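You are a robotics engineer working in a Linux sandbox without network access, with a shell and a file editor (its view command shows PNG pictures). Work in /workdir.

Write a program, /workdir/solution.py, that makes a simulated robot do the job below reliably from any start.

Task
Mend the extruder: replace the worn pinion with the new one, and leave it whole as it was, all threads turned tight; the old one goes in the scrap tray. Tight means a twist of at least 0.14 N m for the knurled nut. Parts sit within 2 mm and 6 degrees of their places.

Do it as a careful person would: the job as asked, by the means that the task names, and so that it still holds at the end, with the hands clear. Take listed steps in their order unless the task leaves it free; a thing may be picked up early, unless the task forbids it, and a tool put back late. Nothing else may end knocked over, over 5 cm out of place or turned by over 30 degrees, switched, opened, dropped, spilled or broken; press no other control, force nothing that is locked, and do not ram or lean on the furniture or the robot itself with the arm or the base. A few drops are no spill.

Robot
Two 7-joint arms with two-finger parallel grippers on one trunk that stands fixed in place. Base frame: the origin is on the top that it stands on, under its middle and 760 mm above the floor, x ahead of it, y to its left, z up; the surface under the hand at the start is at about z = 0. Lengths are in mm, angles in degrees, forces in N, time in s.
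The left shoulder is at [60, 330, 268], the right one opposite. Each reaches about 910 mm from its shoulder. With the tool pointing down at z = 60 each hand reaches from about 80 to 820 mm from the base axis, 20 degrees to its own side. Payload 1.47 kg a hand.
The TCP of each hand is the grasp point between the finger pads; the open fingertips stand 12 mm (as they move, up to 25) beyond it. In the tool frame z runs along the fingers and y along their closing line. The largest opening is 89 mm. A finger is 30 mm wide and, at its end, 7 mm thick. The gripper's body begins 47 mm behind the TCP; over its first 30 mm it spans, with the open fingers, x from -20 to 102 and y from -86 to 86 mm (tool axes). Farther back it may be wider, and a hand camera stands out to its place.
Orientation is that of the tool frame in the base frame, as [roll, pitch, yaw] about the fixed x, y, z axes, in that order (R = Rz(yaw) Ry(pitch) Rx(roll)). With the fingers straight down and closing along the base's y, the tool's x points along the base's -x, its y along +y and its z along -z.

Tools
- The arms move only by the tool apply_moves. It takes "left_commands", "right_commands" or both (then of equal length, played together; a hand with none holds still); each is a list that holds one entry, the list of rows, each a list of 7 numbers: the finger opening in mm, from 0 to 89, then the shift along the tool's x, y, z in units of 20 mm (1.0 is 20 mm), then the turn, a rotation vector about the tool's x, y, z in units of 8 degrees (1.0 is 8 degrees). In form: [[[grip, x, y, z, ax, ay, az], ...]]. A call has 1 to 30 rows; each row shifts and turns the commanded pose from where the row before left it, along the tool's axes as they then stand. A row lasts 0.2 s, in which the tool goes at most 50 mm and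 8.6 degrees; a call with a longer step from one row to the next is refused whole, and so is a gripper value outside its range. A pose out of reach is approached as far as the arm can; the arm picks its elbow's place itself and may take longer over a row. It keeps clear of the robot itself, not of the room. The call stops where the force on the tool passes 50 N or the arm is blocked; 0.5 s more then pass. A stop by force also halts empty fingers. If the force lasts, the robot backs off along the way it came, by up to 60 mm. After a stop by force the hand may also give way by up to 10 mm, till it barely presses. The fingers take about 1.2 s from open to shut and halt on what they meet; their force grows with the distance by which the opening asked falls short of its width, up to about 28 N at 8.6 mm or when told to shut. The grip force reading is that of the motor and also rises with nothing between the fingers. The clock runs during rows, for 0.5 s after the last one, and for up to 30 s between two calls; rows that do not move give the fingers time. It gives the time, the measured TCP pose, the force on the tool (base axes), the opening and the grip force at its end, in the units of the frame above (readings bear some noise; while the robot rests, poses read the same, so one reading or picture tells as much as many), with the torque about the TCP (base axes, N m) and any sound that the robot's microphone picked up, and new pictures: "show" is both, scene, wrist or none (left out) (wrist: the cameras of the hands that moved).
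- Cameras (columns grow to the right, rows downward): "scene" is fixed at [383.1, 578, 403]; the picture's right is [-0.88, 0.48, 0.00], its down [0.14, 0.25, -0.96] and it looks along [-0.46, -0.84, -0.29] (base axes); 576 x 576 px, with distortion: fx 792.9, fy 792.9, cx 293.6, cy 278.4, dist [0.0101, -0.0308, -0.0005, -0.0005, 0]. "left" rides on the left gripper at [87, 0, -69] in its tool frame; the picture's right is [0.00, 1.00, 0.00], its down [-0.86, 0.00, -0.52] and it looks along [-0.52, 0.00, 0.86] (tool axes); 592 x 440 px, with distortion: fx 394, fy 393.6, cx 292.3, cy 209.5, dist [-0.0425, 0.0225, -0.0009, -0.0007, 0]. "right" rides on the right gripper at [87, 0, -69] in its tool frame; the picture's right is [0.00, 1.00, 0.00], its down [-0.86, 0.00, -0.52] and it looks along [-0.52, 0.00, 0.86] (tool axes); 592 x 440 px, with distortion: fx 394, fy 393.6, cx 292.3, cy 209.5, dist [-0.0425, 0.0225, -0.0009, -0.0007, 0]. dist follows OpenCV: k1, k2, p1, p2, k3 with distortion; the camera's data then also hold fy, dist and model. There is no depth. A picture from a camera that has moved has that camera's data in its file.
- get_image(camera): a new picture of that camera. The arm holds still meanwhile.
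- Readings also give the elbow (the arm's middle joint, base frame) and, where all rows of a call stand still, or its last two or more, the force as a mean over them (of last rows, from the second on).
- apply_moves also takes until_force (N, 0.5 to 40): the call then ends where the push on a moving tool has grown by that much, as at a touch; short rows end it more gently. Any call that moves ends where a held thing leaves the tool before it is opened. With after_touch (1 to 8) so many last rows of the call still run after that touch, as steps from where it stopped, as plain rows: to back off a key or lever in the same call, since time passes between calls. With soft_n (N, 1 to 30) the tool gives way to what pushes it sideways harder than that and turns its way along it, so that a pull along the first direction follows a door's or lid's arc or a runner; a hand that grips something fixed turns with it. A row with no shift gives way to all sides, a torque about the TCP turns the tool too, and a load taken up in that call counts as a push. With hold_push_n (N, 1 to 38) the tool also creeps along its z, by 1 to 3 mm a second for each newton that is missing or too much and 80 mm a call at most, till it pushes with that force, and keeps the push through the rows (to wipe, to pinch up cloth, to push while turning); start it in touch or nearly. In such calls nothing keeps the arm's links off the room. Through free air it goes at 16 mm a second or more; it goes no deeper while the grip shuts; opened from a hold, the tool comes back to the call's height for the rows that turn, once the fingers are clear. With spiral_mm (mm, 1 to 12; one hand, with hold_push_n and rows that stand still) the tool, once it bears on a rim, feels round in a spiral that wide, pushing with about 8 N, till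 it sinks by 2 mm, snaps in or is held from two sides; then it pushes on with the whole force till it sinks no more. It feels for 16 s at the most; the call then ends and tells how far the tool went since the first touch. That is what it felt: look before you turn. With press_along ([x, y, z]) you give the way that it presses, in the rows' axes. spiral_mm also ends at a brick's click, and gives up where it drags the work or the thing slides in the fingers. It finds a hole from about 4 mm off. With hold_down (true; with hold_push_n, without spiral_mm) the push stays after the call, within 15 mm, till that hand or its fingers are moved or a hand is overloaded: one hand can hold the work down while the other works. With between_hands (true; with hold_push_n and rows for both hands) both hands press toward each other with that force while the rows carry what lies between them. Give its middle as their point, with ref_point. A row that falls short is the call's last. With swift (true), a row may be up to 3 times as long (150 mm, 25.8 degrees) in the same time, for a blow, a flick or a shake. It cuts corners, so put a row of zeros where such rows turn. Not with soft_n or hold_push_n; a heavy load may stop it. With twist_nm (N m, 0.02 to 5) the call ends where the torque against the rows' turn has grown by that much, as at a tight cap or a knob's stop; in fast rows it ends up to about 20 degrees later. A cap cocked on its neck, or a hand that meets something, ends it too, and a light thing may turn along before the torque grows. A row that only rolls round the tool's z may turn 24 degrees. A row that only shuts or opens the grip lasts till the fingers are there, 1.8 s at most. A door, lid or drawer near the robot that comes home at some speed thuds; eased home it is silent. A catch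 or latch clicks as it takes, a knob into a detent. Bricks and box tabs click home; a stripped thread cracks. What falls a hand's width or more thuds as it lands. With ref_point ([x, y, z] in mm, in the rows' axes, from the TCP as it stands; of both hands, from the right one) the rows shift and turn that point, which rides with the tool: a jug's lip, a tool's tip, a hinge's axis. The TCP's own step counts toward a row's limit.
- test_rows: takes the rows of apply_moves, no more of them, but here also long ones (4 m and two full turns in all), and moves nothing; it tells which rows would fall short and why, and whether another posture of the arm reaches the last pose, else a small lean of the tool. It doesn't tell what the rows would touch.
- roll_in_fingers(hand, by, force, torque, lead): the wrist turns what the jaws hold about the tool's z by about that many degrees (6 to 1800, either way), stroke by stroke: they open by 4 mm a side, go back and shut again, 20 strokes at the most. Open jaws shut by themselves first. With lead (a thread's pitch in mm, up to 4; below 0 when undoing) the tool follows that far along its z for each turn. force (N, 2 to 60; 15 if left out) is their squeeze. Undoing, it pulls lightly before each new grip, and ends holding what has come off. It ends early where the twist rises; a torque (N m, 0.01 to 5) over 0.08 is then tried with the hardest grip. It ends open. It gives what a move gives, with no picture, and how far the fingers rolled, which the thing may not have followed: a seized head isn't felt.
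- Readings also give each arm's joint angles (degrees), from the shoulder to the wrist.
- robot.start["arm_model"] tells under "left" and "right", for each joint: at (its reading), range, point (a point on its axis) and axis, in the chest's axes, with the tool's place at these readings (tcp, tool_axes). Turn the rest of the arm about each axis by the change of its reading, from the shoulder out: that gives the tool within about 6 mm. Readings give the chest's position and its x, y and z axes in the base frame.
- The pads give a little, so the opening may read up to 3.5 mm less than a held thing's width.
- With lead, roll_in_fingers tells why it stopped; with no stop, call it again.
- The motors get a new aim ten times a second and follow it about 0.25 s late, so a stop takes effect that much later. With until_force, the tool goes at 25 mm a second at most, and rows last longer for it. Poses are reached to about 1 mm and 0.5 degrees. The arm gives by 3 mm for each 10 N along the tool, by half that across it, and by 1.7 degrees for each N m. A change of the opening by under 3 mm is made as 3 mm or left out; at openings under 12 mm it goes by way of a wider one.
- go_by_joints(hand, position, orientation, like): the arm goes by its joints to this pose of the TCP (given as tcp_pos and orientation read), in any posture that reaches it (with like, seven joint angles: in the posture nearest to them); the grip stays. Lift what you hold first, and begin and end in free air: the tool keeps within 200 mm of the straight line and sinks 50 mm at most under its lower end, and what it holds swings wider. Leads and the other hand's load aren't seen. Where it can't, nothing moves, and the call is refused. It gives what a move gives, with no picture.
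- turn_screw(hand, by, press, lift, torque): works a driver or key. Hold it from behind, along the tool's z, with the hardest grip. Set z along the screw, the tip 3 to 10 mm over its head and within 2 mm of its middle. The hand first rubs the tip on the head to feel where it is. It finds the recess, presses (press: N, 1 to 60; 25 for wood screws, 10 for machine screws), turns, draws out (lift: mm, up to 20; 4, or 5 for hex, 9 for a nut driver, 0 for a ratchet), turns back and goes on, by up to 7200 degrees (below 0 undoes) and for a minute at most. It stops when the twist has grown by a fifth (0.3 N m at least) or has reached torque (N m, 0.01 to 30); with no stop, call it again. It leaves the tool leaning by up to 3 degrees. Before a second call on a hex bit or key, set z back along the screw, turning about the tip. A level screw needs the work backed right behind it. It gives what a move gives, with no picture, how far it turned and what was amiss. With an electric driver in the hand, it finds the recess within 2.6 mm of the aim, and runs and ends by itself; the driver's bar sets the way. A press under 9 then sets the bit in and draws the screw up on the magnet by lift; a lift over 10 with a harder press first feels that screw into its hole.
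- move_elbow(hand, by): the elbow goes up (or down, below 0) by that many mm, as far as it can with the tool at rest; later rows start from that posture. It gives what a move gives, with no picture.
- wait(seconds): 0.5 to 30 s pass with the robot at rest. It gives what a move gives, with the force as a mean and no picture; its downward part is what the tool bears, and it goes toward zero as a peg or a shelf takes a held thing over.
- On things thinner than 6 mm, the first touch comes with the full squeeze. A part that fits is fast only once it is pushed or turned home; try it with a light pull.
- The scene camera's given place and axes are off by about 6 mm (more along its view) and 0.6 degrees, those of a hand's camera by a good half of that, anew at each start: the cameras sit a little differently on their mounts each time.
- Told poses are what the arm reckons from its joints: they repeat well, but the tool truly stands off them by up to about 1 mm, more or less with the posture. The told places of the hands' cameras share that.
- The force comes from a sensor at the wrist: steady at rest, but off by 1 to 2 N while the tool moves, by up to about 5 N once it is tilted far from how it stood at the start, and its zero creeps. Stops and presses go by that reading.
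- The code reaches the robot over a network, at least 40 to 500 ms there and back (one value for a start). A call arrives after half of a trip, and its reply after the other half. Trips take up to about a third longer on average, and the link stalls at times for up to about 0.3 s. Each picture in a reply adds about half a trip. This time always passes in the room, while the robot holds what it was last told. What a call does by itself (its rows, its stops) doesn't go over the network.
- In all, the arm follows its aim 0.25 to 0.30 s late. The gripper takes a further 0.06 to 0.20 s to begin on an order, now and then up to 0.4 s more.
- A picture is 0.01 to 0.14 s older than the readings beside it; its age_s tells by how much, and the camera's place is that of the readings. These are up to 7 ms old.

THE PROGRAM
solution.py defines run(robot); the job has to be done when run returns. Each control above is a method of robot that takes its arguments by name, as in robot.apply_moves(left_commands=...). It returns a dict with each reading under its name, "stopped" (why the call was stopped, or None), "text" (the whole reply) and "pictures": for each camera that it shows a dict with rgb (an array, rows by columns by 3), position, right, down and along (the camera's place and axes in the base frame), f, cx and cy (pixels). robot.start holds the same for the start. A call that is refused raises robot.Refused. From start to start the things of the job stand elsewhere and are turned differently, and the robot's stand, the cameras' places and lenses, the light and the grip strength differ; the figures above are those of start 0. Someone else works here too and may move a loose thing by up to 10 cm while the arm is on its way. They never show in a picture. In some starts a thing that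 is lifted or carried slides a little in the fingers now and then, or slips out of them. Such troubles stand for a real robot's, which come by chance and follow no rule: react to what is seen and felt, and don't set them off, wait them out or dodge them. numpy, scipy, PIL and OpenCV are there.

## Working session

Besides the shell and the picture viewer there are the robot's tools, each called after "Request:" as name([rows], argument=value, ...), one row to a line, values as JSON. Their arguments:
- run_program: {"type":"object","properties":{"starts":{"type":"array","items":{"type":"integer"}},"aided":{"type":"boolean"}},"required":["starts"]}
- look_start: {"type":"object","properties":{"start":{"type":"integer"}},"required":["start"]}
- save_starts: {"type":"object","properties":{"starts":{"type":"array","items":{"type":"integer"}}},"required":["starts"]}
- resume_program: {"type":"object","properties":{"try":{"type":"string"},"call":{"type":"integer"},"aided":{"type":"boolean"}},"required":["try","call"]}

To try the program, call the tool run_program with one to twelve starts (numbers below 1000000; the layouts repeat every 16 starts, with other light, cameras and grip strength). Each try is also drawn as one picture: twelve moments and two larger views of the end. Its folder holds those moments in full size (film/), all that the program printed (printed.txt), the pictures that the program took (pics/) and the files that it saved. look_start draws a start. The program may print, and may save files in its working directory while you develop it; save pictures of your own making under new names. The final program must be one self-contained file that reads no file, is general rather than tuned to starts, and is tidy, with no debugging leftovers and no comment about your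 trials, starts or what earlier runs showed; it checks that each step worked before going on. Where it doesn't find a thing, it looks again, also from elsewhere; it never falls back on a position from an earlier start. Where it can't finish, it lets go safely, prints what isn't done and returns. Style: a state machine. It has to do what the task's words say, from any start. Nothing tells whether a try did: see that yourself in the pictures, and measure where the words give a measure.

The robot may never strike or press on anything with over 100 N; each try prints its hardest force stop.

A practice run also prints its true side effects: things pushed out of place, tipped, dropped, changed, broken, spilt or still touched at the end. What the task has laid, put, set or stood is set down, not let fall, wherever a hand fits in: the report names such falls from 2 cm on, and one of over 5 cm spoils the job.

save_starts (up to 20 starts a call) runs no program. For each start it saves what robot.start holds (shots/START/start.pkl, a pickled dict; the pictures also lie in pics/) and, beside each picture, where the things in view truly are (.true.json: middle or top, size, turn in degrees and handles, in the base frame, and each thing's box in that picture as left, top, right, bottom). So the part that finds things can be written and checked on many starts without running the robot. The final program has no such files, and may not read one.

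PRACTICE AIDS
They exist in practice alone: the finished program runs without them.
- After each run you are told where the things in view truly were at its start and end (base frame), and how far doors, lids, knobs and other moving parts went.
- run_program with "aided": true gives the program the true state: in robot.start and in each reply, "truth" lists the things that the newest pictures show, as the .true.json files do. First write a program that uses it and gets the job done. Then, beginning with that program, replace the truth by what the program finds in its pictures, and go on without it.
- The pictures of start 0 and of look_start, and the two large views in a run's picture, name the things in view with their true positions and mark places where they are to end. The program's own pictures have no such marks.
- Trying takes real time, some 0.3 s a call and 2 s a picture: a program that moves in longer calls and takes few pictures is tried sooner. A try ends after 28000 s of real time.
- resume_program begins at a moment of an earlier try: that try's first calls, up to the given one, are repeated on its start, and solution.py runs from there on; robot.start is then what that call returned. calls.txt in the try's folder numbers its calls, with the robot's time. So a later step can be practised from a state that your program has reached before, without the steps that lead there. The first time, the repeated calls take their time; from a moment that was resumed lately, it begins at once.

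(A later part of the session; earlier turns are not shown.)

View /tmp/m.png

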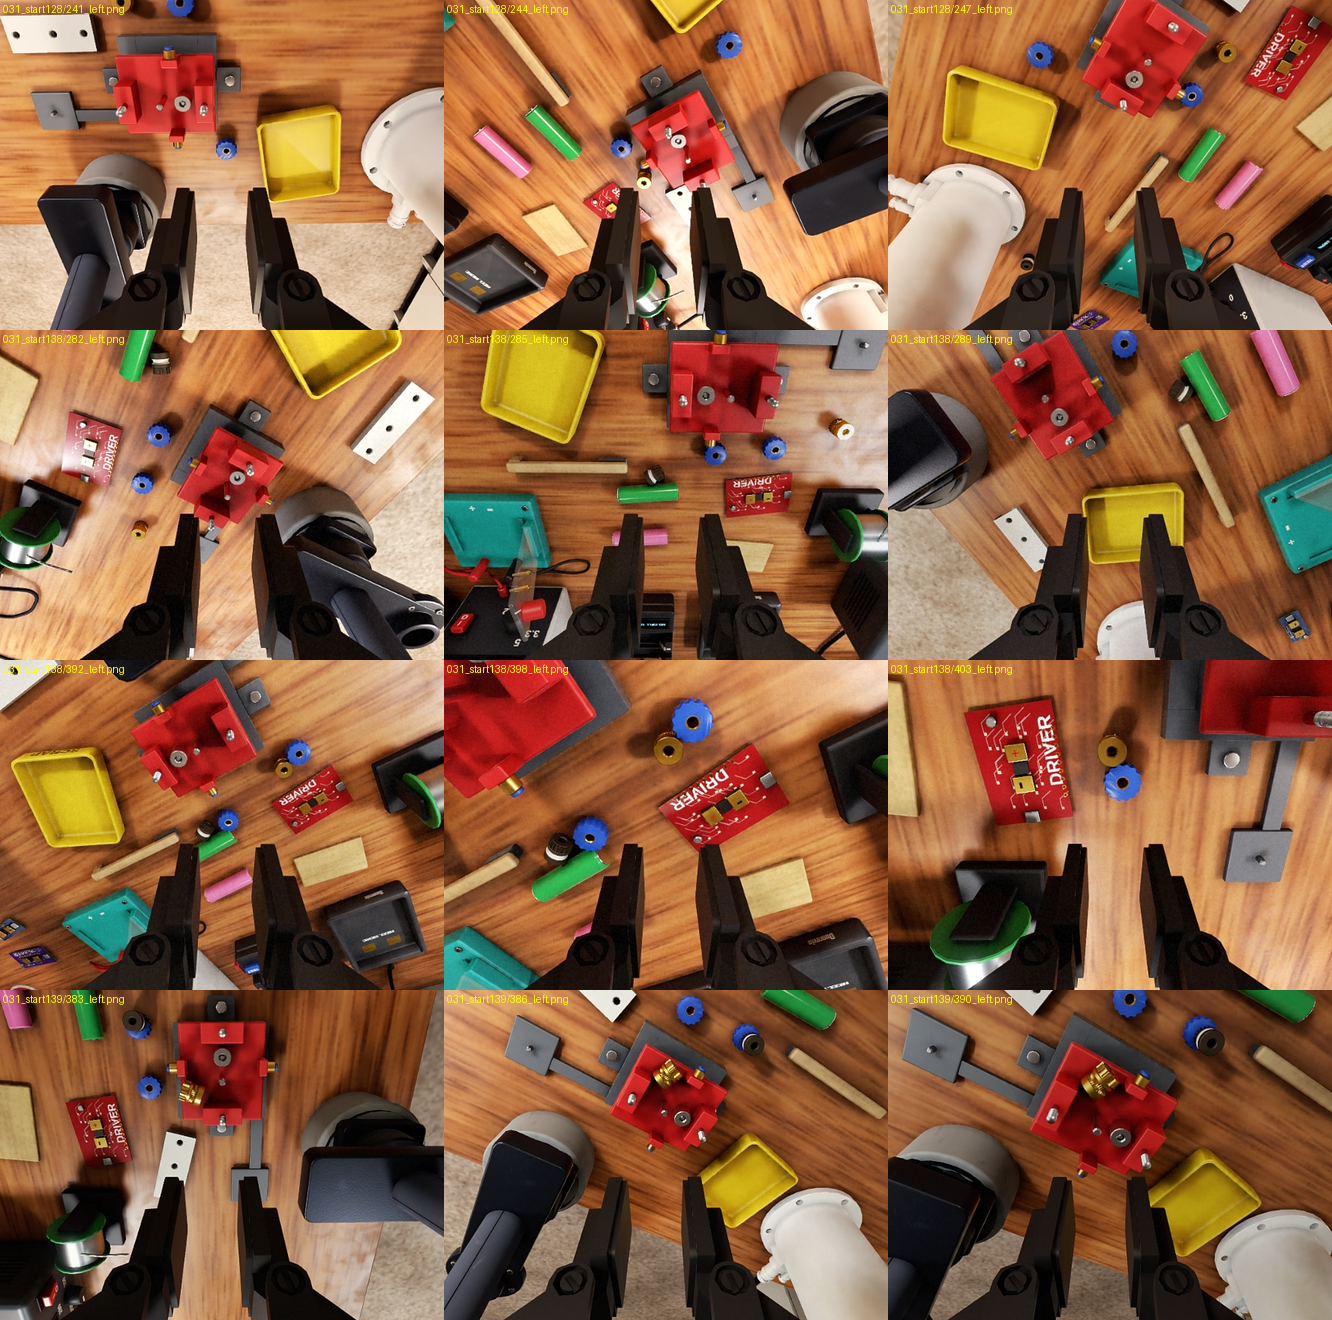

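```bash
cd /workdir; ls; ls runs | tail -20; wc -l src/*.py; cat dev/mk.py
```

```text
dev
pics
runs
shots
solution.py
src
src_bak1
src_bak2
start0
024_start148
025_start128
025_start137
025_start138
025_start139
025_start141
025_start143
025_start147
025_start148
026_start200
026_start201
027_start143
028_start147
029_start128
029_start137
029_start138
029_start141
031_start128
031_start138
031_start139
   67 src/a_head.py
  191 src/b_view.py
  294 src/c_find.py
  195 src/d_hand.py
  155 src/e_room.py
  409 src/f_work.py
  418 src/g_job.py
 1729 total
import sys, glob, argparse
a=argparse.ArgumentParser(); a.add_argument('--state'); a.add_argument('--first',default=''); a.add_argument('--hook'); a.add_argument('--final',action='store_true'); a=a.parse_args()
src=''.join(open(f).read() for f in sorted(glob.glob('/workdir/src/[a-z]_*.py')))
open('/workdir/dev/sol.py','w').write(src)
if not a.final:
    src+=f"\nSTATE={open(a.state).read() if a.state else ''!r}\nFIRST={a.first!r}\nHOOK={open(a.hook).read() if a.hook else ''!r}\n"+open('/workdir/dev/debug.py').read()
open('/workdir/solution.py','w').write(src); compile(src,'solution.py','exec')
```

```bash
cd /workdir; cat src/a_head.py src/b_view.py
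```

```text
"""Mend the extruder: swap its worn pinion for the new one and close it up again.

The left hand does the work, guided by its own camera and by touch; the right arm stands aside.
Lengths are in mm, angles in degrees, forces in N and twists in N m, all in the base frame.
"""
from contextlib import suppress
from dataclasses import dataclass
from enum import Enum
from itertools import combinations, groupby, product

import cv2
import numpy as np
from scipy import ndimage
from scipy.optimize import differential_evolution, least_squares
from scipy.spatial.transform import Rotation

# The extruder and its parts.
STUD_SPACING = 60.0
SHAFT_OFFSET, IDLER_OFFSET = 3.0, -13.0
NUT_SEAT, COVER_SEAT, PINION_SEAT = 76.0, 68.0, 50.0
STUD_TOP, SHAFT_TOP, NUT_REST = 84.0, 72.2, 81.0
NUT_DIAMETER, NUT_HEIGHT, NUT_BORE = 22.0, 14.0, 7.4
PINION_DIAMETER, PINION_HEIGHT, PINION_BORE = 16.0, 17.0, 5.2
COVER_LENGTH, COVER_WIDTH, COVER_HEIGHT, COVER_BORE = 76.0, 30.0, 8.0, 7.0
COVER_SIZE = np.array([COVER_LENGTH, COVER_WIDTH, COVER_HEIGHT])
TRAY_LENGTH, TRAY_WIDTH, TRAY_RIM, TRAY_FLOOR = 102.0, 82.0, 22.0, 4.0
THREAD_PITCH = 0.8
TWIST_FELT, TWIST_NEEDED, TWIST_AIM = 0.08, 0.14, 0.21

# The hand, in its tool frame.
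FINGER_REACH, FINGER_HALF_WIDTH = 25.0, 15.0
NARROW_OPENING = 22.0
CAMERA_PLACE = np.array([87.0, 0.0, -69.0])
LEFT_SHOULDER, RIGHT_SHOULDER = np.array([60.0, 330.0, 268.0]), np.array([60.0, -330.0, 268.0])
WORK_AREA = np.array([[-45.0, -320.0], [400.0, 290.0]])
LOW_AIR = 135.0
ALL_YAWS = range(0, 360, 15)
UP = np.array([0.0, 0.0, 1.0])


def heading(angle):
    """The level unit vector at this angle from the base's x axis."""
    return np.array([np.cos(np.radians(angle)), np.sin(np.radians(angle)), 0.0])


def angle_of(vector):
    return float(np.degrees(np.arctan2(vector[1], vector[0])))


def wrap(angle, period=360.0):
    return (angle + period / 2) % period - period / 2


def gap(a, b):
    """The level distance between two points."""
    return float(np.hypot(a[0] - b[0], a[1] - b[1]))


def at_height(point, z):
    return np.array([point[0], point[1], z], float)


def beyond_rectangle(offsets, yaw, length, width):
    """How far these offsets from a level rectangle's middle lie outside it (below 0: inside)."""
    return np.maximum(np.abs(offsets @ heading(yaw)) - length / 2, np.abs(offsets @ heading(yaw + 90)) - width / 2)


# ---------------------------------------------------------------------------------------------
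# Pictures
# ---------------------------------------------------------------------------------------------

class View:
    """A picture of the hand camera. `mount` is the shared correction of the camera's told pose."""

    def __init__(self, picture, opening, mount):
        self.rgb = np.asarray(picture["rgb"], np.float32)
        self.told_place = np.array(picture["position"], float)
        self.told_axes = np.array([picture["right"], picture["down"], picture["along"]], float).T
        self.matrix = np.array([[picture["f"], 0, picture["cx"]],
                                [0, picture.get("fy", picture["f"]), picture["cy"]], [0, 0, 1.0]])
        self.distortion = np.array(picture.get("dist", [0.0] * 5), float)
        self.mount = mount
        self.clear = self._beside_fingers(opening)

    def _beside_fingers(self, opening):
        """The mask of the pixels that the fingers leave free."""
        tool_to_camera = np.array([[0, 1, 0], [-0.856, 0, -0.517], [-0.517, 0, 0.856]])
        tip = np.interp(opening, [40, 70, 89], [FINGER_REACH, 21, 12])
        mask = np.ones(self.rgb.shape[:2], np.uint8)
        for side in (-1, 1):
            corners = [(x, side * (opening / 2 + out), z) for x in (-17, 17)
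                       for out, z in ((-1, tip), (10, tip), (-1, -45), (32, -45))]
            pixels = self._pixels((np.array(corners) - CAMERA_PLACE) @ tool_to_camera.T)
            cv2.fillConvexPoly(mask, cv2.convexHull(pixels.astype(np.int32)), 0)
        return mask

    def _pixels(self, local):
        depth = np.maximum(local[..., 2], 1.0)
        x, y = np.clip(local[..., 0] / depth, -1.2, 1.2), np.clip(local[..., 1] / depth, -1.2, 1.2)
        k1, k2, p1, p2, k3 = self.distortion
        r2 = x * x + y * y
        radial = 1 + r2 * (k1 + r2 * (k2 + r2 * k3))
        u = x * radial + 2 * p1 * x * y + p2 * (r2 + 2 * x * x)
        v = y * radial + 2 * p2 * x * y + p1 * (r2 + 2 * y * y)
        return np.stack([u, v], -1) * np.diag(self.matrix)[:2] + self.matrix[:2, 2]

    def pose(self, mount=None):
        mount = self.mount if mount is None else mount
        turn = Rotation.from_rotvec(mount[3:], degrees=True).as_matrix()
        return self.told_place + self.told_axes @ mount[:3], self.told_axes @ turn

    def project(self, points, mount=None):
        place, axes = self.pose(mount)
        return self._pixels((np.asarray(points, float) - place) @ axes)

    def ray(self, pixel):
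        flat = cv2.undistortPoints(np.array([[pixel]], float), self.matrix, self.distortion)[0, 0]
        way = self.pose()[1] @ np.append(flat, 1.0)
        return way / np.linalg.norm(way)

    def locate(self, pixel, z):
        """The point at height z that this pixel shows."""
        place, way = self.pose()[0], self.ray(pixel)
        return place + way * (z - place[2]) / min(way[2], -1e-3)

    def sample(self, image, points):
        """An image of this view read at a 2-D array of points, and which of them are in sight."""
        pixels = self.project(points).astype(np.float32)
        values = cv2.remap(image, pixels, None, cv2.INTER_LINEAR, borderMode=cv2.BORDER_REPLICATE)
        return values, cv2.remap(self.clear, pixels, None, cv2.INTER_NEAREST) > 0

    def smooth(self, sigma=0.8):
        return cv2.GaussianBlur(self.rgb, (0, 0), sigma)


def mean_share(views, images, points, doubt=1e-3):
    """The mean of one image per view at a 2-D array of points; doubt counts as so many blank views."""
    samples = [view.sample(image, points) for view, image in zip(views, images)]
    return sum(values * seen for values, seen in samples) / (sum(seen * 1.0 for _, seen in samples) + doubt)


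def bench_grid(z, step=1.0):
    """Points over the whole work area at height z; columns run along x, rows along y."""
    xs, ys = (np.arange(low, high, step) for low, high in zip(*WORK_AREA))
    return np.dstack([*np.meshgrid(xs, ys), np.full((len(ys), len(xs)), float(z))])


def ring_kernel(inner, outer, sector=None):
    """An averaging kernel over a ring, or over one of its eight sectors."""
    ticks = np.arange(-int(outer), int(outer) + 1)
    x, y = np.meshgrid(ticks, ticks)
    inside = (np.hypot(x, y) >= inner) & (np.hypot(x, y) <= outer)
    if sector is not None:
        inside &= np.abs(wrap(np.degrees(np.arctan2(y, x)) - 45 * sector)) <= 30
    return (inside / inside.sum()).astype(np.float32)


def ring_mean(image, inner, outer):
    return cv2.filter2D(image, -1, ring_kernel(inner, outer))


def sector_means(image, inner, outer):
    return np.array([cv2.filter2D(image, -1, ring_kernel(inner, outer, sector)) for sector in range(8)])


def peaks(score, grid, least, apart, count=6):
    """The points of the grid where the score peaks, best first."""
    score, found = cv2.GaussianBlur(score.astype(np.float32), (0, 0), 1.0), []
    while len(found) < count and score.max() > least:
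        row, column = np.unravel_index(score.argmax(), score.shape)
        found.append(grid[row, column].copy())
        cv2.circle(score, (int(column), int(row)), apart, least - 1.0, -1)
    return found


def level_grid(centre, half, step, yaw=0.0):
    """Points of a level square about centre; columns run along yaw, rows across it."""
    ticks = np.arange(-half, half + step / 2, step)
    return centre + ticks[None, :, None] * heading(yaw) + ticks[:, None, None] * heading(yaw + 90)


def triangulate(sightings):
    """The point nearest to the rays of these (view, pixel) pairs."""
    normal, moment = np.zeros((3, 3)), np.zeros(3)
    for view, pixel in sightings:
        across = np.eye(3) - np.outer(view.ray(pixel), view.ray(pixel))
        normal += across
        moment += across @ view.pose()[0]
    return np.linalg.lstsq(normal, moment, rcond=None)[0]


def hue_and_saturation(rgb):
    red, green, blue = np.moveaxis(rgb, -1, 0)
    hue = np.degrees(np.arctan2(np.sqrt(3) * (green - blue), 2 * red - green - blue))
    return hue.astype(np.float32), (np.ptp(rgb, axis=-1) / (rgb.max(-1) + 8)).astype(np.float32)


def blueness(rgb):
    return (rgb[..., 2] - rgb[..., 0]) / (rgb[..., 2] + rgb[..., 0] + 20)


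def hue_over_bench(view):
    """How much yellower than the wood around it each pixel is, and its saturation."""
    hue, saturation = hue_and_saturation(view.smooth(1.0))
    woody = (hue > 8) & (hue < 42) & (saturation > 0.2) & (view.clear > 0)
    local = np.full_like(hue, np.median(hue[woody]) if woody.any() else 25.0)
    for band in (12, 6):
        weight = (woody & (np.abs(hue - local) < band)).astype(np.float32)
        local += cv2.blur((hue - local) * weight, (71, 71)) / (cv2.blur(weight, (71, 71)) + 0.02)
    return hue - local, saturation


def circle(radius, count=48, centre=(0.0, 0.0)):
    """An outline: rows of a point and its normal, (x, y, nx, ny)."""
    turn = np.linspace(0, 2 * np.pi, count, endpoint=False)
    normals = np.c_[np.cos(turn), np.sin(turn)]
    return np.c_[centre + radius * normals, normals]


def rectangle(length, width, step=2.0):
    along, across = (np.arange(-size / 2 + 2, size / 2 - 1.9, step) for size in (length, width))
    return np.array([(x, side * width / 2, 0, side) for side in (-1, 1) for x in along]
                    + [(side * length / 2, y, side, 0) for side in (-1, 1) for y in across])


def fit_outline(view, image, outline, centre, yaw=0.0, reaches=(2.0, 1.2, 0.8), wall=0.0):
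    """Pull a level outline onto the edges of an image; walls that face the camera count by their foot.

    Returns its centre, its yaw and the share of the outline that lies on an edge.
    """
    centre, share = np.array(centre, float), 0.0
    grain = max(0.3, np.linalg.norm(centre - view.pose()[0]) / view.matrix[0, 0])
    for reach in reaches:
        axes = np.array([heading(yaw), heading(yaw + 90)])
        points, normals = outline[:, :2] @ axes, outline[:, 2:] @ axes
        points[((view.pose()[0] - centre - points) * normals).sum(1) > 0, 2] -= wall
        offsets = grain / 4 * np.arange(-int(4 * reach / grain) - 8, int(4 * reach / grain) + 9)
        profiles, seen = view.sample(image, centre + points[:, None] + offsets[:, None] * normals[:, None])
        slopes = ndimage.gaussian_filter1d(np.atleast_3d(profiles), 3, axis=1, order=1, mode="nearest")
        strength = np.linalg.norm(slopes, axis=2)[:, 5:-5]
        best = strength.argmax(1)
        usable = seen[:, len(offsets) // 2] & (best > 0) & (best < strength.shape[1] - 1)
        if usable.sum() < 8:
            return centre, yaw, 0.0
        found = offsets[5:-5][best][usable]
        lever = np.radians(np.cross(points, normals)[:, 2])
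        design = np.c_[normals[:, :2], lever, np.ones(len(lever))][usable]
        weights = np.ones(len(found))
        for _ in range(6):
            step = np.linalg.solve((design.T * weights) @ design + 1e-2 * np.eye(4), (design.T * weights) @ found)
            misfit = found - design @ step
            weights = 1 / (1 + (misfit / (0.25 * reach)) ** 2)
        centre[:2] += step[:2]
        yaw += step[2]
        share = float((np.abs(misfit) < 0.8 * grain).sum() / len(outline))
    return centre, yaw, share
```

```bash
cd /workdir; cat src/c_find.py
```

```text
# ---------------------------------------------------------------------------------------------
# Finding things
# ---------------------------------------------------------------------------------------------

def ring_colour(view, centre, radius):
    """The median colour on a level circle."""
    colours, _ = view.sample(view.rgb, centre + np.pad(circle(radius)[None, :, :2], ((0, 0), (0, 0), (0, 1))))
    return np.median(colours[0], axis=0)


def log_colours(view):
    return np.log(view.smooth(0.6) + 15)


def find_nuts(view, top):
    """The bores of all blue nuts in a view, taking their top faces to lie at this height."""
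    rgb, grid = view.smooth(0.6), bench_grid(top)
    plan, seen = view.sample(blueness(rgb), grid)
    plan = np.clip(plan, -0.1, 0.3) * seen
    collar = np.sort(sector_means(plan, 5, 8.5), axis=0)[2]
    bores = []
    for guess in peaks(np.minimum(collar, collar - ring_mean(plan, 0, 2.5)), grid, 0.1, 12):
        _, green, blue_part = ring_colour(view, guess, 6.5)
        bore, _, share = fit_outline(view, rgb[..., 2] - rgb[..., 0], circle(NUT_BORE / 2), guess)
        if share > 0.55 and green < 0.85 * blue_part:
            bores.append(bore)
    return bores


def find_nut_pair(view):
    """The two nuts on the extruder, ordered along the base's y, or None."""
    for pair in combinations(find_nuts(view, NUT_SEAT + NUT_HEIGHT), 2):
        if abs(gap(*pair) - STUD_SPACING) < 5:
            return sorted(pair, key=lambda bore: bore[1])
    return None


def calibrate(views, mount):
    """Correct the camera's mount from views of both nuts; returns their tops, or None."""
    pairs = [(view, pair) for view in views if (pair := find_nut_pair(view))]
    if len(pairs) < 4:
        return None
    pixels = [view.project(pair) for view, pair in pairs]

    def misfits(unknowns):
        nuts = unknowns[6:].reshape(2, 3)
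        seen = [(view.project(nuts, unknowns[:6]) - pixel).ravel() for (view, _), pixel in zip(pairs, pixels)]
        priors = [unknowns[:6] / (3, 3, 6, 0.4, 0.4, 0.4), nuts[:, 2] - NUT_SEAT - NUT_HEIGHT]
        return np.concatenate(seen + priors)

    guess = np.r_[mount, np.median([pair for _, pair in pairs], axis=0).ravel()]
    result = least_squares(misfits, guess, loss="soft_l1")
    if np.median(np.abs(result.fun[:-8])) > 1.0:
        return None
    mount[:] = result.x[:6]
    return result.x[6:].reshape(2, 3)


def brassiness(view):
    excess, saturation = hue_over_bench(view)
    return np.clip(excess / 12, 0, 1) * ((saturation > 0.25) & (excess < 40))


def over_wood(view):
    """The red and the blue of each pixel, as multiples of the wood's."""
    rgb = view.smooth(1.0) + 10
    hue, saturation = hue_and_saturation(rgb)
    woody = (hue > 8) & (hue < 40) & (saturation > 0.3) & (view.clear > 0)
    wood = np.median(rgb[woody] if woody.any() else rgb.reshape(-1, 3), axis=0)
    return rgb[..., 0] / wood[0], rgb[..., 2] / wood[2]


def dullness(view):
    """How clearly each pixel is both darker and greyer than the wood, or else nearly black."""
    red, blue = over_wood(view)
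    grey = np.clip((blue / red - 1.05) / 0.3, 0, 1) * np.clip((1.0 - red) / 0.2, 0, 1)
    return np.maximum(grey, np.clip((0.45 - red) / 0.15, 0, 1))


def paleness(view):
    red, blue = over_wood(view)
    return ((blue > 1.7 * red) & (blue < 4 * red) & (red > 0.55)).astype(np.float32)


def bluish(view):
    return np.clip(blueness(view.smooth()) / 0.3, 0, 1)


def find_spots(views, feature, heights, radius, least):
    """Places at one of these heights where the views agree on a lone spot of a feature, best first."""
    images, scores = [feature(view).astype(np.float32) for view in views], []
    for z in heights:
        grid = bench_grid(z)
        total, count = np.zeros(grid.shape[:2], np.float32), np.zeros(grid.shape[:2], np.float32)
        for view, image in zip(views, images):
            plan, seen = view.sample(image, grid)
            seen = cv2.erode(seen.astype(np.uint8), np.ones((15, 15)))
            around = sector_means(plan, radius + 5, radius + 10).max(0)
            total += seen * np.maximum(ring_mean(plan, 0, radius - 1) - around, 0)
            count += seen
        scores.append(total / (count + 0.7))
    grid[..., 2] = np.take(heights, np.argmax(scores, axis=0))
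    return peaks(np.max(scores, axis=0), grid, least, 20)


def find_upright_pinion(view, near, top, within=14.0):
    """The middle of the top face of an upright brass pinion near this place, or None."""
    colours, grid = log_colours(view), level_grid(at_height(near, top), within + 7, 0.5)
    light, seen = view.sample(colours[..., :2].mean(2), grid)
    score = (sector_means(light, 8, 12).min(0) - ring_mean(light, 0, 4)) * seen
    for guess in peaks(score, grid, 0.25, 12, count=2):
        face = ring_colour(view, guess, 5.2)
        hue, saturation = hue_and_saturation(face)
        if not (27 < hue < 65 and saturation > 0.3 or face[:2].min() > 230):
            continue
        bore, _, bore_share = fit_outline(view, colours, circle(PINION_BORE / 2), guess, reaches=(1.2, 0.8))
        rim, _, rim_share = fit_outline(view, colours, circle(PINION_DIAMETER / 2), bore, reaches=(1.0, 0.7))
        if bore_share + rim_share > 1.1:
            return rim if rim_share > 0.5 else bore
    return None


def way_to_teeth(views, middle):
    """The way that a lying pinion's toothed end points: teeth show as fine stripes along its axis."""
    ticks = np.arange(-12, 12.1, 0.25)
    spot = ticks[None, :] + 1j * ticks[:, None]
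    grain, square = np.zeros(spot.shape, complex), 0j
    for view in views:
        light, _ = view.sample(np.log(view.rgb[..., 1] + 15), level_grid(middle + 6 * UP, 12, 0.25))
        fine = cv2.GaussianBlur(light, (0, 0), 1.0) - cv2.GaussianBlur(light, (0, 0), 3.0)
        slope = np.gradient(fine, axis=1) + 1j * np.gradient(fine, axis=0)
        grain += slope ** 2 / (np.abs(slope) + 1e-3)
        square += (slope ** 4 / (np.abs(slope) ** 3 + 1e-9))[np.abs(spot) < 7].sum()

    def stripes(way):
        turn = np.exp(-1j * np.radians(way))
        band = ((spot * turn).real > 4) & ((spot * turn).real < 8) & (np.abs((spot * turn).imag) < 5)
        return -(grain[band] * turn ** 2).real.mean()

    return float(wrap(max(np.degrees(np.angle(square)) / 4 + 90 * np.arange(4), key=stripes)))


def way_of_bore(views, middle):
    """The way that a lying nut's bore points: across the long side of its blue shape."""
    grid = level_grid(middle, 17, 0.5)
    blue = np.mean([view.sample(bluish(view), grid)[0] for view in views], axis=0) > 0.5
    spots = (grid[..., 0] + 1j * grid[..., 1])[blue]
    return float(np.degrees(np.angle(np.sum((spots - spots.sum() / max(len(spots), 1)) ** 2))) / 2 + 90)


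def find_hole(view, near):
    """A hole in the cover within a few mm of this point of its top face, or None."""
    colours, grid = log_colours(view), level_grid(near, 12, 0.5)
    light, seen = view.sample(colours.mean(2), grid)
    score = (sector_means(light, 8, 11).min(0) - ring_mean(light, 0, 5)) * seen
    for guess in peaks(score * (np.linalg.norm(grid - near, axis=2) < 7.5), grid, 0.08, 12, count=1):
        hole, _, share = fit_outline(view, colours, circle(COVER_BORE / 2), guess, reaches=(1.0, 0.7))
        return hole if share > 0.5 else guess
    return None


def fit_cover(view, guess, yaw):
    """The middle of the cover's top face and the way to its shaft hole, from a close guess, or None.

    Down on the bench its stud holes are empty and have to show as well.
    """
    middle, yaw, share = fit_outline(view, log_colours(view)[..., 2], rectangle(COVER_LENGTH, COVER_WIDTH),
                                     guess, yaw, reaches=(3.5, 1.5, 0.8), wall=COVER_HEIGHT)
    hole = find_hole(view, middle) if share > 0.3 else None
    if hole is None:
        return None
    if guess[2] < 3 * COVER_HEIGHT:
        ends = [find_hole(view, middle + side * STUD_SPACING / 2 * heading(yaw)) for side in (-1, 1)]
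        face = ring_colour(view, hole, 5.5)[2]
        if any(end is None or ring_colour(view, end, 5.5)[2] < 0.65 * face for end in ends):
            return None
        middle = np.mean(ends, axis=0)
    if (hole - middle) @ heading(yaw) < -SHAFT_OFFSET / 2:
        yaw += 180
    by_hole = hole - SHAFT_OFFSET * heading(yaw)
    return (by_hole, float(wrap(yaw))) if gap(by_hole, middle) < SHAFT_OFFSET else None


def find_cover(view, top):
    """Like fit_cover, for a cover anywhere in the view whose top face lies at this height."""
    grid = bench_grid(top, 2.0)
    plan, seen = view.sample(paleness(view), grid)
    offsets, yaws, scores = level_grid(np.zeros(3), 50, 2.0), np.arange(0, 180, 4), []
    for yaw in yaws:
        beyond = beyond_rectangle(offsets, yaw, COVER_LENGTH, COVER_WIDTH)
        inside, margin = beyond < 0, (beyond > 0) & (beyond < 8)
        scores.append(cv2.filter2D(plan * seen, -1, inside / inside.sum() - margin / margin.sum()))
    for guess in peaks(np.max(scores, axis=0), grid, 0.4, 10, count=3):
        column, row = np.round((guess - grid[0, 0])[:2] / 2).astype(int)
        found = fit_cover(view, guess, yaws[np.argmax([score[row, column] for score in scores])])
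        if found:
            return found
    return None


def whiteness(view):
    saturation = hue_and_saturation(view.smooth(1.0))[1]
    return paleness(view) * np.clip((over_wood(view)[0] - 0.55) / 0.4, 0, 1) * np.clip((0.32 - saturation) / 0.08, 0, 1)


def find_white_things(views, near):
    """The points at any height where the views agree on something white and no larger than the cover.

    The clearest and nearest come first.
    """
    images, heights, scores = [whiteness(view) for view in views], np.arange(8, 100, 6), []
    for z in heights:
        grid = level_grid(at_height(near, z), 240, 2.0)
        agreed = mean_share(views, images, grid, doubt=0.5) ** 3
        scores.append(ring_mean(agreed, 0, 15) - 2.5 * ring_mean(agreed, 24, 29))
    grid[..., 2] = heights[np.argmax(scores, axis=0)]
    nearness = np.exp(-np.sum((grid - near)[..., :2] ** 2, axis=2) / 130 ** 2)
    return peaks(np.max(scores, axis=0) * nearness, grid, 0.004, 25)


def box_skin(size):
    """Points spread over the faces of a box, and for each the normal of its patch, as long as the patch is large."""
    points, patches = [], []
    for axis, side in product(range(3), (-0.5, 0.5)):
        ticks = [[side] if k == axis else (np.arange(count) + 0.5) / count - 0.5 for k, count in enumerate((14, 8, 4))]
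        face = list(product(*ticks))
        points += face
        patches += [np.eye(3)[axis] * size.prod() / size[axis] / len(face)] * len(face)
    return np.array(points) * size, np.array(patches)


def find_tumbled_cover(views, near):
    """The middle and the axes of a cover that lies any way up near this point, or None.

    It is the box whose silhouettes hold the most white and the least bright colour; shaded faces may be dark.
    """
    whites, (skin, patches) = [whiteness(view) for view in views], box_skin(COVER_SIZE)
    evidence = [cv2.GaussianBlur(2 * white - np.clip(2.5 * over_wood(view)[0] - 1, 0.15, 1), (0, 0), 1.5)
                for view, white in zip(views, whites)]

    def misfits(unknowns):
        middles, axes = unknowns[:3].T, Rotation.from_euler("ZYX", unknowns[3:].T, degrees=True).as_matrix()
        points, total = middles[:, None] + skin @ axes.transpose(0, 2, 1), 0.0
        for view, image in zip(views, evidence):
            values, seen = view.sample(image, points)
            sight = np.einsum("kij,ki->kj", axes, view.pose()[0] - middles)
            facing = np.abs(sight @ patches.T) / np.linalg.norm(sight, axis=1, keepdims=True)
            total -= (np.where(points[..., 2] > -1, values * seen, -1) * facing).sum(1)
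        return total

    best = differential_evolution(misfits, [*zip(near - 28, near + 28), (-100, 100), (-70, 70), (-50, 140)], popsize=40,
                                  maxiter=80, tol=0.003, recombination=0.9, seed=0, polish=False, vectorized=True,
                                  updating="deferred").x
    middle, axes = best[:3], Rotation.from_euler("ZYX", best[3:], degrees=True).as_matrix()
    upper = max((1, 2), key=lambda axis: abs(axes[2, axis]))
    face = middle + axes[:, upper] * np.copysign(COVER_SIZE[upper] / 2, axes[2, upper])
    shares = [mean_share(views, whites, face + np.outer(run, axes[:, 0])[None]).mean()
              for run in (np.r_[-35:-8], np.r_[8:35], np.r_[-50:-43, 43:50])]
    return (middle, axes) if min(shares[:2]) > 0.55 > shares[2] + 0.15 else None


def tray_yellow(view):
    excess, saturation = hue_over_bench(view)
    return ((excess > 12) & (excess < 45) & (saturation > 0.35)).astype(np.float32)


def find_tray(views):
    """The middle and yaw of the yellow tray if the views together show all of it, else None."""
    grid = bench_grid(TRAY_RIM - 1)
    share = mean_share(views, [tray_yellow(view) for view in views], grid)
    yellow = cv2.morphologyEx((share > 0.55).astype(np.uint8), cv2.MORPH_CLOSE, np.ones((5, 5)))
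    yellow = cv2.morphologyEx(ndimage.binary_fill_holes(yellow).astype(np.uint8), cv2.MORPH_OPEN, np.ones((9, 9)))
    for contour in cv2.findContours(yellow, cv2.RETR_EXTERNAL, cv2.CHAIN_APPROX_NONE)[0]:
        (column, row), sides, turn = cv2.minAreaRect(contour)
        filled = cv2.contourArea(cv2.convexHull(contour)) / (sides[0] * sides[1] + 1)
        if abs(max(sides) - TRAY_LENGTH) < 10 and abs(min(sides) - TRAY_WIDTH) < 10 and filled > 0.8:
            return at_height(grid[0, 0] + (column, row, 0), 0.0), turn + 90 * (sides[1] > sides[0])
    return None


def bare_share(views, points):
    """For each of a 2-D array of points, the share of the views that show bare wood behind it."""
    votes, count = np.zeros(points.shape[:2]), np.zeros(points.shape[:2])
    for view in views:
        excess, saturation = hue_over_bench(view)
        bare = (excess > -9) & (excess < 5.5) & (saturation > 0.3)
        glare = (saturation < 0.35) & (view.rgb[..., 0] > 200)
        masks, seen = view.sample(np.dstack([bare, glare]).astype(np.float32), points)
        weight = seen * (1 - 0.8 * masks[..., 1])
        votes += weight * masks[..., 0]
        count += weight
    return votes / np.maximum(count, 0.5)
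```

```bash
cd /workdir; cat src/d_hand.py src/e_room.py
```

```text
# ---------------------------------------------------------------------------------------------
# The hand
# ---------------------------------------------------------------------------------------------

class Trouble(Exception):
    """A step did not work out."""


class Blocked(Trouble):
    """The hand has not got to where it was sent."""


class OutOfReach(Blocked):
    """The arm has fallen short of a pose."""


class Slipped(Trouble):
    """What the hand carried has left the fingers."""


@dataclass
class Pose:
    """A tool pose. The camera's side faces yaw; with tilt the fingers point toward that side."""
    place: np.ndarray
    yaw: float
    tilt: float = 0.0

    @property
    def axes(self):
        return Rotation.from_euler("ZXY", [self.yaw, 180, self.tilt], degrees=True).as_matrix()

    @classmethod
    def putting(cls, tool_point, target, yaw, tilt=0.0):
        """The pose that brings a point of the tool frame to a target, with the wrist's roll in range."""
        pose = cls(np.zeros(3), yaw, tilt)
        pose.place = target - pose.axes @ tool_point
        pose.yaw = pose.bearing + wrap(yaw - pose.bearing)
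        return pose

    @property
    def bearing(self):
        return angle_of(self.place - LEFT_SHOULDER)

    def shifted(self, shift):
        return Pose(self.place + shift, self.yaw, self.tilt)

    def backed(self, distance):
        return self.shifted(-distance * self.axes[:, 2])

    def toward(self, other, share):
        return Pose(self.place + share * (other.place - self.place), self.yaw + share * (other.yaw - self.yaw),
                    self.tilt + share * (other.tilt - self.tilt))

    def steps_to(self, other, step, turn):
        """Evenly spaced poses after this one up to the other."""
        count = int(np.ceil(max(np.linalg.norm(other.place - self.place) / step, 1e-3,
                                np.hypot(other.yaw - self.yaw, other.tilt - self.tilt) / turn)))
        return [self.toward(other, (index + 1) / count) for index in range(count)]


class Hand:
    """The left hand. Every move starts from the measured pose."""

    def __init__(self, robot):
        self.robot = robot
        self.reading = robot.start
        self.mount = np.zeros(6)
        self.opening = 89.0
        self.load = None

    def read(self, name):
        return np.array(self.reading["left_" + name], float)

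    @property
    def axes(self):
        return Rotation.from_euler("xyz", self.read("orientation"), degrees=True).as_matrix()

    @property
    def pose(self):
        """The measured pose; its yaw counts whole turns as the wrist's last joint does."""
        axes, place = self.axes, self.read("tcp_pos")
        rough = angle_of(place - LEFT_SHOULDER) + self.read("joint angles")[6]
        return Pose(place, rough + wrap(angle_of(axes[:, 1]) + 90 - rough),
                    float(np.degrees(np.arctan2(axes[2, 0], -axes[2, 2]))))

    @property
    def width(self):
        return float(self.read("grip_width"))

    def holds(self, part):
        return part is not None and self.width > part.widths[0] - 2.5

    def to_tool(self, point):
        return (point - self.read("tcp_pos")) @ self.axes

    def from_tool(self, point):
        return self.read("tcp_pos") + self.axes @ point

    def view(self):
        return View(self.robot.get_image(camera="left")["pictures"]["left"], self.width, self.mount)

    def play(self, rows, **options):
        """Run rows of motion; returns why they were stopped, or None."""
        for first in range(0, len(rows), 30):
            commands = [[[float(value) for value in row] for row in rows[first:first + 30]]]
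            self.reading = self.robot.apply_moves(left_commands=commands, **options)
            stopped = self.reading["stopped"]
            if self.load is not None and not self.holds(self.load):
                raise Slipped(f"the {self.load.name} slipped out of the fingers")
            if stopped:
                return stopped
        return None

    def still(self, count=1, opening=None):
        return [[self.opening if opening is None else opening, 0, 0, 0, 0, 0, 0]] * count

    def spin(self, angle, step=22.5, opening=None):
        """Rows that turn the upright tool counter-clockwise as seen from above."""
        count = int(np.ceil(abs(angle) / step))
        return [[self.opening if opening is None else opening, 0, 0, 0, 0, 0, -angle / count / 8]] * count

    def rows_through(self, poses, step, turn, opening=None):
        last, axes, rows = self.pose, self.axes, []
        for goal in poses:
            for pose in last.steps_to(goal, step, turn):
                shift = (pose.place - last.place) @ axes
                twist = Rotation.from_matrix(axes.T @ pose.axes).as_rotvec(degrees=True)
                rows.append([self.opening if opening is None else opening, *shift / 20, *twist / 8])
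                last, axes = pose, pose.axes
        return rows

    def reaches(self, poses, opening=None):
        """Whether the arm can pass through these poses, clear of the robot itself."""
        rows = [[float(value) for value in row] for row in self.rows_through(poses, 150, 30, opening)]
        try:
            return "left hand would fall short" not in self.robot.test_rows(left_commands=[rows])
        except self.robot.Refused:
            return False

    def move(self, *poses, step=30.0):
        """Go through poses in free air. Down among the things on the bench, go slowly and stop at a touch."""
        legs = zip([self.pose, *poses], poses)
        for descending, group in groupby(legs, lambda leg: leg[1].place[2] < min(leg[0].place[2] - 3, LOW_AIR)):
            goals = [goal for _, goal in group]
            if descending:
                stopped = self.play(self.rows_through(goals, 5, 7.5), until_force=7)
            else:
                stopped = self.play(self.rows_through(goals, step, 7.5) + self.still())
            if stopped:
                raise Blocked(f"the hand was stopped on its way: {stopped}")
            if not self.is_at(goals[-1], 2.0):
                self.play(self.rows_through(goals[-1:], 5, 7.5) + self.still(), until_force=7)
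            if not self.is_at(goals[-1], 5.0):
                raise OutOfReach("the arm does not reach a pose")

    def retreat(self, distance):
        """Draw back along the fingers, as far as the arm can."""
        stopped = self.play(self.rows_through([self.pose.backed(distance)], 12, 7.5))
        if stopped:
            raise Blocked(f"the hand was stopped on its way: {stopped}")

    def is_at(self, pose, within):
        """Whether the hand is within so many mm and degrees of a pose."""
        now = self.pose
        return max(np.linalg.norm(now.place - pose.place), abs(now.yaw - pose.yaw), abs(now.tilt - pose.tilt)) < within

    def feel(self, pose, force=3.0, step=1.5):
        """Go slowly to a pose; returns whether the hand touched something first."""
        return bool(self.play(self.rows_through([pose], step, 7.5), until_force=force))

    def open(self, opening):
        self.load, self.opening = None, float(opening)
        if abs(self.width - opening) > 1.5:
            self.play(self.still())

    def release(self):
        """Open the fingers a little if they are shut."""
        if self.opening == 0:
            self.open(max(self.width + 10, NARROW_OPENING))

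    def grip(self, part):
        """Shut the fingers; returns whether something of the part's width lies between them."""
        self.opening = 0.0
        self.play(self.still())
        if part.widths[0] < self.width < part.widths[1]:
            self.load = part
        return self.load is part

    def swing(self, side, pose, joints):
        """Take either arm by its joints to a pose, in the posture nearest to these joint angles."""
        orientation = Rotation.from_matrix(pose.axes).as_euler("xyz", degrees=True).tolist()
        self.reading = self.robot.go_by_joints(hand=side, position=pose.place.tolist(),
                                               orientation=orientation, like=list(joints))


# ---------------------------------------------------------------------------------------------
# The bench
# ---------------------------------------------------------------------------------------------

class Part:
    """A loose part. `place` is the middle of its underside; `yaw` is the way that its long side points.

    `breadth` and `rise` are its width and half its height as it now stands or lies; `slope` is that of its length.
    """

    def __init__(self, name, length, width, height, grip_depth, play):
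        self.name, self.length, self.width, self.height = name, length, width, height
        self.grip_depth, self.play = grip_depth, play
        self.fitted, self.lost = True, False
        self.yaw, self.hold, self.hold_yaw = 0.0, None, 0.0
        self.stand(None)

    def stand(self, place):
        self.place, self.lying = place, False
        self.breadth, self.rise, self.slope = self.width, self.height / 2, 0.0

    def tumble(self, middle, axes):
        """Take the part to be a box that lies with these axes."""
        size = (self.length, self.width, self.height)
        self.lying, self.yaw, self.slope = True, angle_of(axes[:, 0]), axes[2, 0] / np.hypot(*axes[:2, 0])
        self.breadth, self.rise = np.abs(heading(self.yaw + 90) @ axes) @ size, np.abs(axes[2]) @ size / 2
        self.place = middle - self.rise * UP

    @property
    def opening(self):
        return self.breadth + 2 * self.play

    @property
    def widths(self):
        """The least and the most that the fingers may read when they grip the part."""
        sizes = (self.width, self.height) if self.lying else (self.width,)
        return min(sizes) - 2.5, max(sizes) + 2

    @property
    def middle(self):
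        return self.place + self.rise * UP

    @property
    def top(self):
        return self.place + 2 * self.rise * UP


def hand_points(opening, load):
    """Points on the outside of the hand and of what it holds, in the tool frame."""
    knuckles = 56 + 0.36 * opening
    points = [(x, side * (opening / 2 + out), z) for side in (-1, 1) for x in (-15, -7, 0, 7, 15)
              for out, z in ((1, 25), (7, 25), (10, 10), (14, -10), (22, -30))]
    points += product((-18, 0, 18), np.linspace(-knuckles, knuckles, 9), (-47, -70))
    points += product((60, 80, 102), (-24, 0, 24), (-47, -90))
    points += [(*(heading(turn)[:2] * radii), z) for turn in range(0, 360, 20) for radii, z in
               (((40, 56), -77), ((40, 56), -105), ((48, 56), -135), ((52, 52), -180), ((65, 65), -240))]
    if load is not None:
        points += [(load.hold[0] + x * load.length / 2, y * load.width / 2, load.hold[2] + load.rise)
                   for x in np.linspace(-1, 1, 7) for y in (-1, 0, 1)]
    return np.array(points)


class Bench:
    """A map of what stands on the bench and how high it may be."""
    STEP = 2.0

    def __init__(self, parts):
        self.grid = bench_grid(3.0, self.STEP)
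        self.clutter = np.zeros(self.grid.shape[:2])
        self.parts = parts
        self.extruder = None
        self.tray = None
        self.kept_free = {}
        self.bumps = []

    def beyond(self, middle, yaw, length, width):
        return beyond_rectangle(self.grid - middle, yaw, length, width)

    def learn(self, views):
        """Map the clutter: it reaches up as far as the views show no bare wood behind it.

        The tray is tracked by itself. Bulky gear ahead gets a wide berth, for its clear lids do not show.
        """
        solid = bare_share(views, self.grid) < 0.5
        solid &= self.beyond(*self.tray, TRAY_LENGTH, TRAY_WIDTH) > 5
        solid = ndimage.grey_closing(ndimage.grey_opening(solid, 3), 3)
        bulky = (ndimage.distance_transform_edt(solid) * self.STEP > 42) & (self.grid[..., 0] > 220)
        self.clutter = 9.0 * solid
        for z in range(12, 80, 9):
            solid = solid & ndimage.grey_closing(bare_share(views, bench_grid(z, self.STEP)) < 0.1, 9)
            self.clutter[solid] = z + 5
        if bulky.any():
            self.clutter[ndimage.distance_transform_edt(~bulky) * self.STEP < 75] = 170

    def set_apart(self, part):
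        """Take a part out of the clutter, to be tracked by itself."""
        self.clutter[self.beyond(part.place, part.yaw, part.length, part.width) < 5] = 0

    def loose(self, but=None):
        return [part for part in self.parts if part is not but and not part.fitted and not part.lost]

    def heights(self, but=None):
        """The map of heights, without one part."""
        heights = self.clutter.copy()
        if self.extruder:
            heights[self.beyond(*self.extruder, 84, 72) < 0] = 66
            heights[self.beyond(*self.extruder, 84, 32) < 0] = NUT_SEAT + NUT_HEIGHT
        if self.tray:
            beyond = self.beyond(*self.tray, TRAY_LENGTH, TRAY_WIDTH)
            heights[beyond < 0] = TRAY_RIM
            heights[beyond < -5] = TRAY_FLOOR - 1
        for part in self.loose(but):
            inside = self.beyond(part.place, part.yaw, part.length, part.width) < 1
            heights[inside] = np.maximum(heights[inside], part.top[2])
        return ndimage.maximum_filter(heights, 3)

    def at(self, image, points):
        """The values of a map under these points."""
        cells = np.round((points - self.grid[0, 0])[..., :2] / self.STEP).astype(int)
        return image[np.clip(cells[..., 1], 0, image.shape[0] - 1), np.clip(cells[..., 0], 0, image.shape[1] - 1)]

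    def intrusion(self, heights, pose, points, margin=0.0, above=-np.inf):
        """How deep the points of a hand at this pose would reach into things, summed up over those above a height."""
        points = pose.place + points @ pose.axes.T
        return float(np.maximum(self.at(heights, points) + margin - points[:, 2], 0)[points[:, 2] > above].sum())

    def bumps_near(self, pose):
        """How often the hand has met something at about this pose; nearer bumps count for more."""
        return sum(max(0, 1.5 - gap(pose.place, bump.place) / 27) for bump in self.bumps
                   if abs(wrap(pose.yaw - bump.yaw)) < 50)

    def room(self, but):
        """The map of the distance to the nearest thing, with space for the fingers round the loose parts."""
        taken = self.heights(but) > 0
        for other in self.loose(but):
            taken |= self.beyond(other.place, other.yaw, other.length, other.width) < 10
        for other, pose in self.kept_free.items():
            if other is not but and other.fitted:
                taken |= self.beyond(pose.place, pose.yaw, other.length, other.opening) < 6
        return ndimage.distance_transform_edt(np.pad(~taken, 1))[1:-1, 1:-1] * self.STEP

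    def free_spots(self, part):
        """The (cost, spot, yaw) of bare places near the extruder with room for a part and the fingers."""
        room, offsets = self.room(but=part).astype(np.float32), level_grid(np.zeros(3), 44, self.STEP)
        away = [np.linalg.norm((self.grid - point)[..., :2], axis=2)
                for point in (LEFT_SHOULDER, RIGHT_SHOULDER, np.zeros(3), self.extruder[0])]
        handy = (away[0] > 235) & (away[1] > 200) & (away[2] > 130) & (np.abs(self.grid[..., 0] - 160) < 150)
        for yaw in ALL_YAWS:
            footprint = np.minimum(beyond_rectangle(offsets, yaw, part.length, part.width),
                                   beyond_rectangle(offsets, yaw, 26, part.opening + 8)) < 0
            clearance = cv2.erode(room, footprint.astype(np.uint8))
            cost = np.where(handy & (clearance > 0), away[3] / 5 + 4 * np.maximum(0, 12 - clearance), 200)
            for spot in peaks(-cost, self.grid, -120, 20):
                yield self.at(cost, spot), at_height(spot, 0.0), yaw
```

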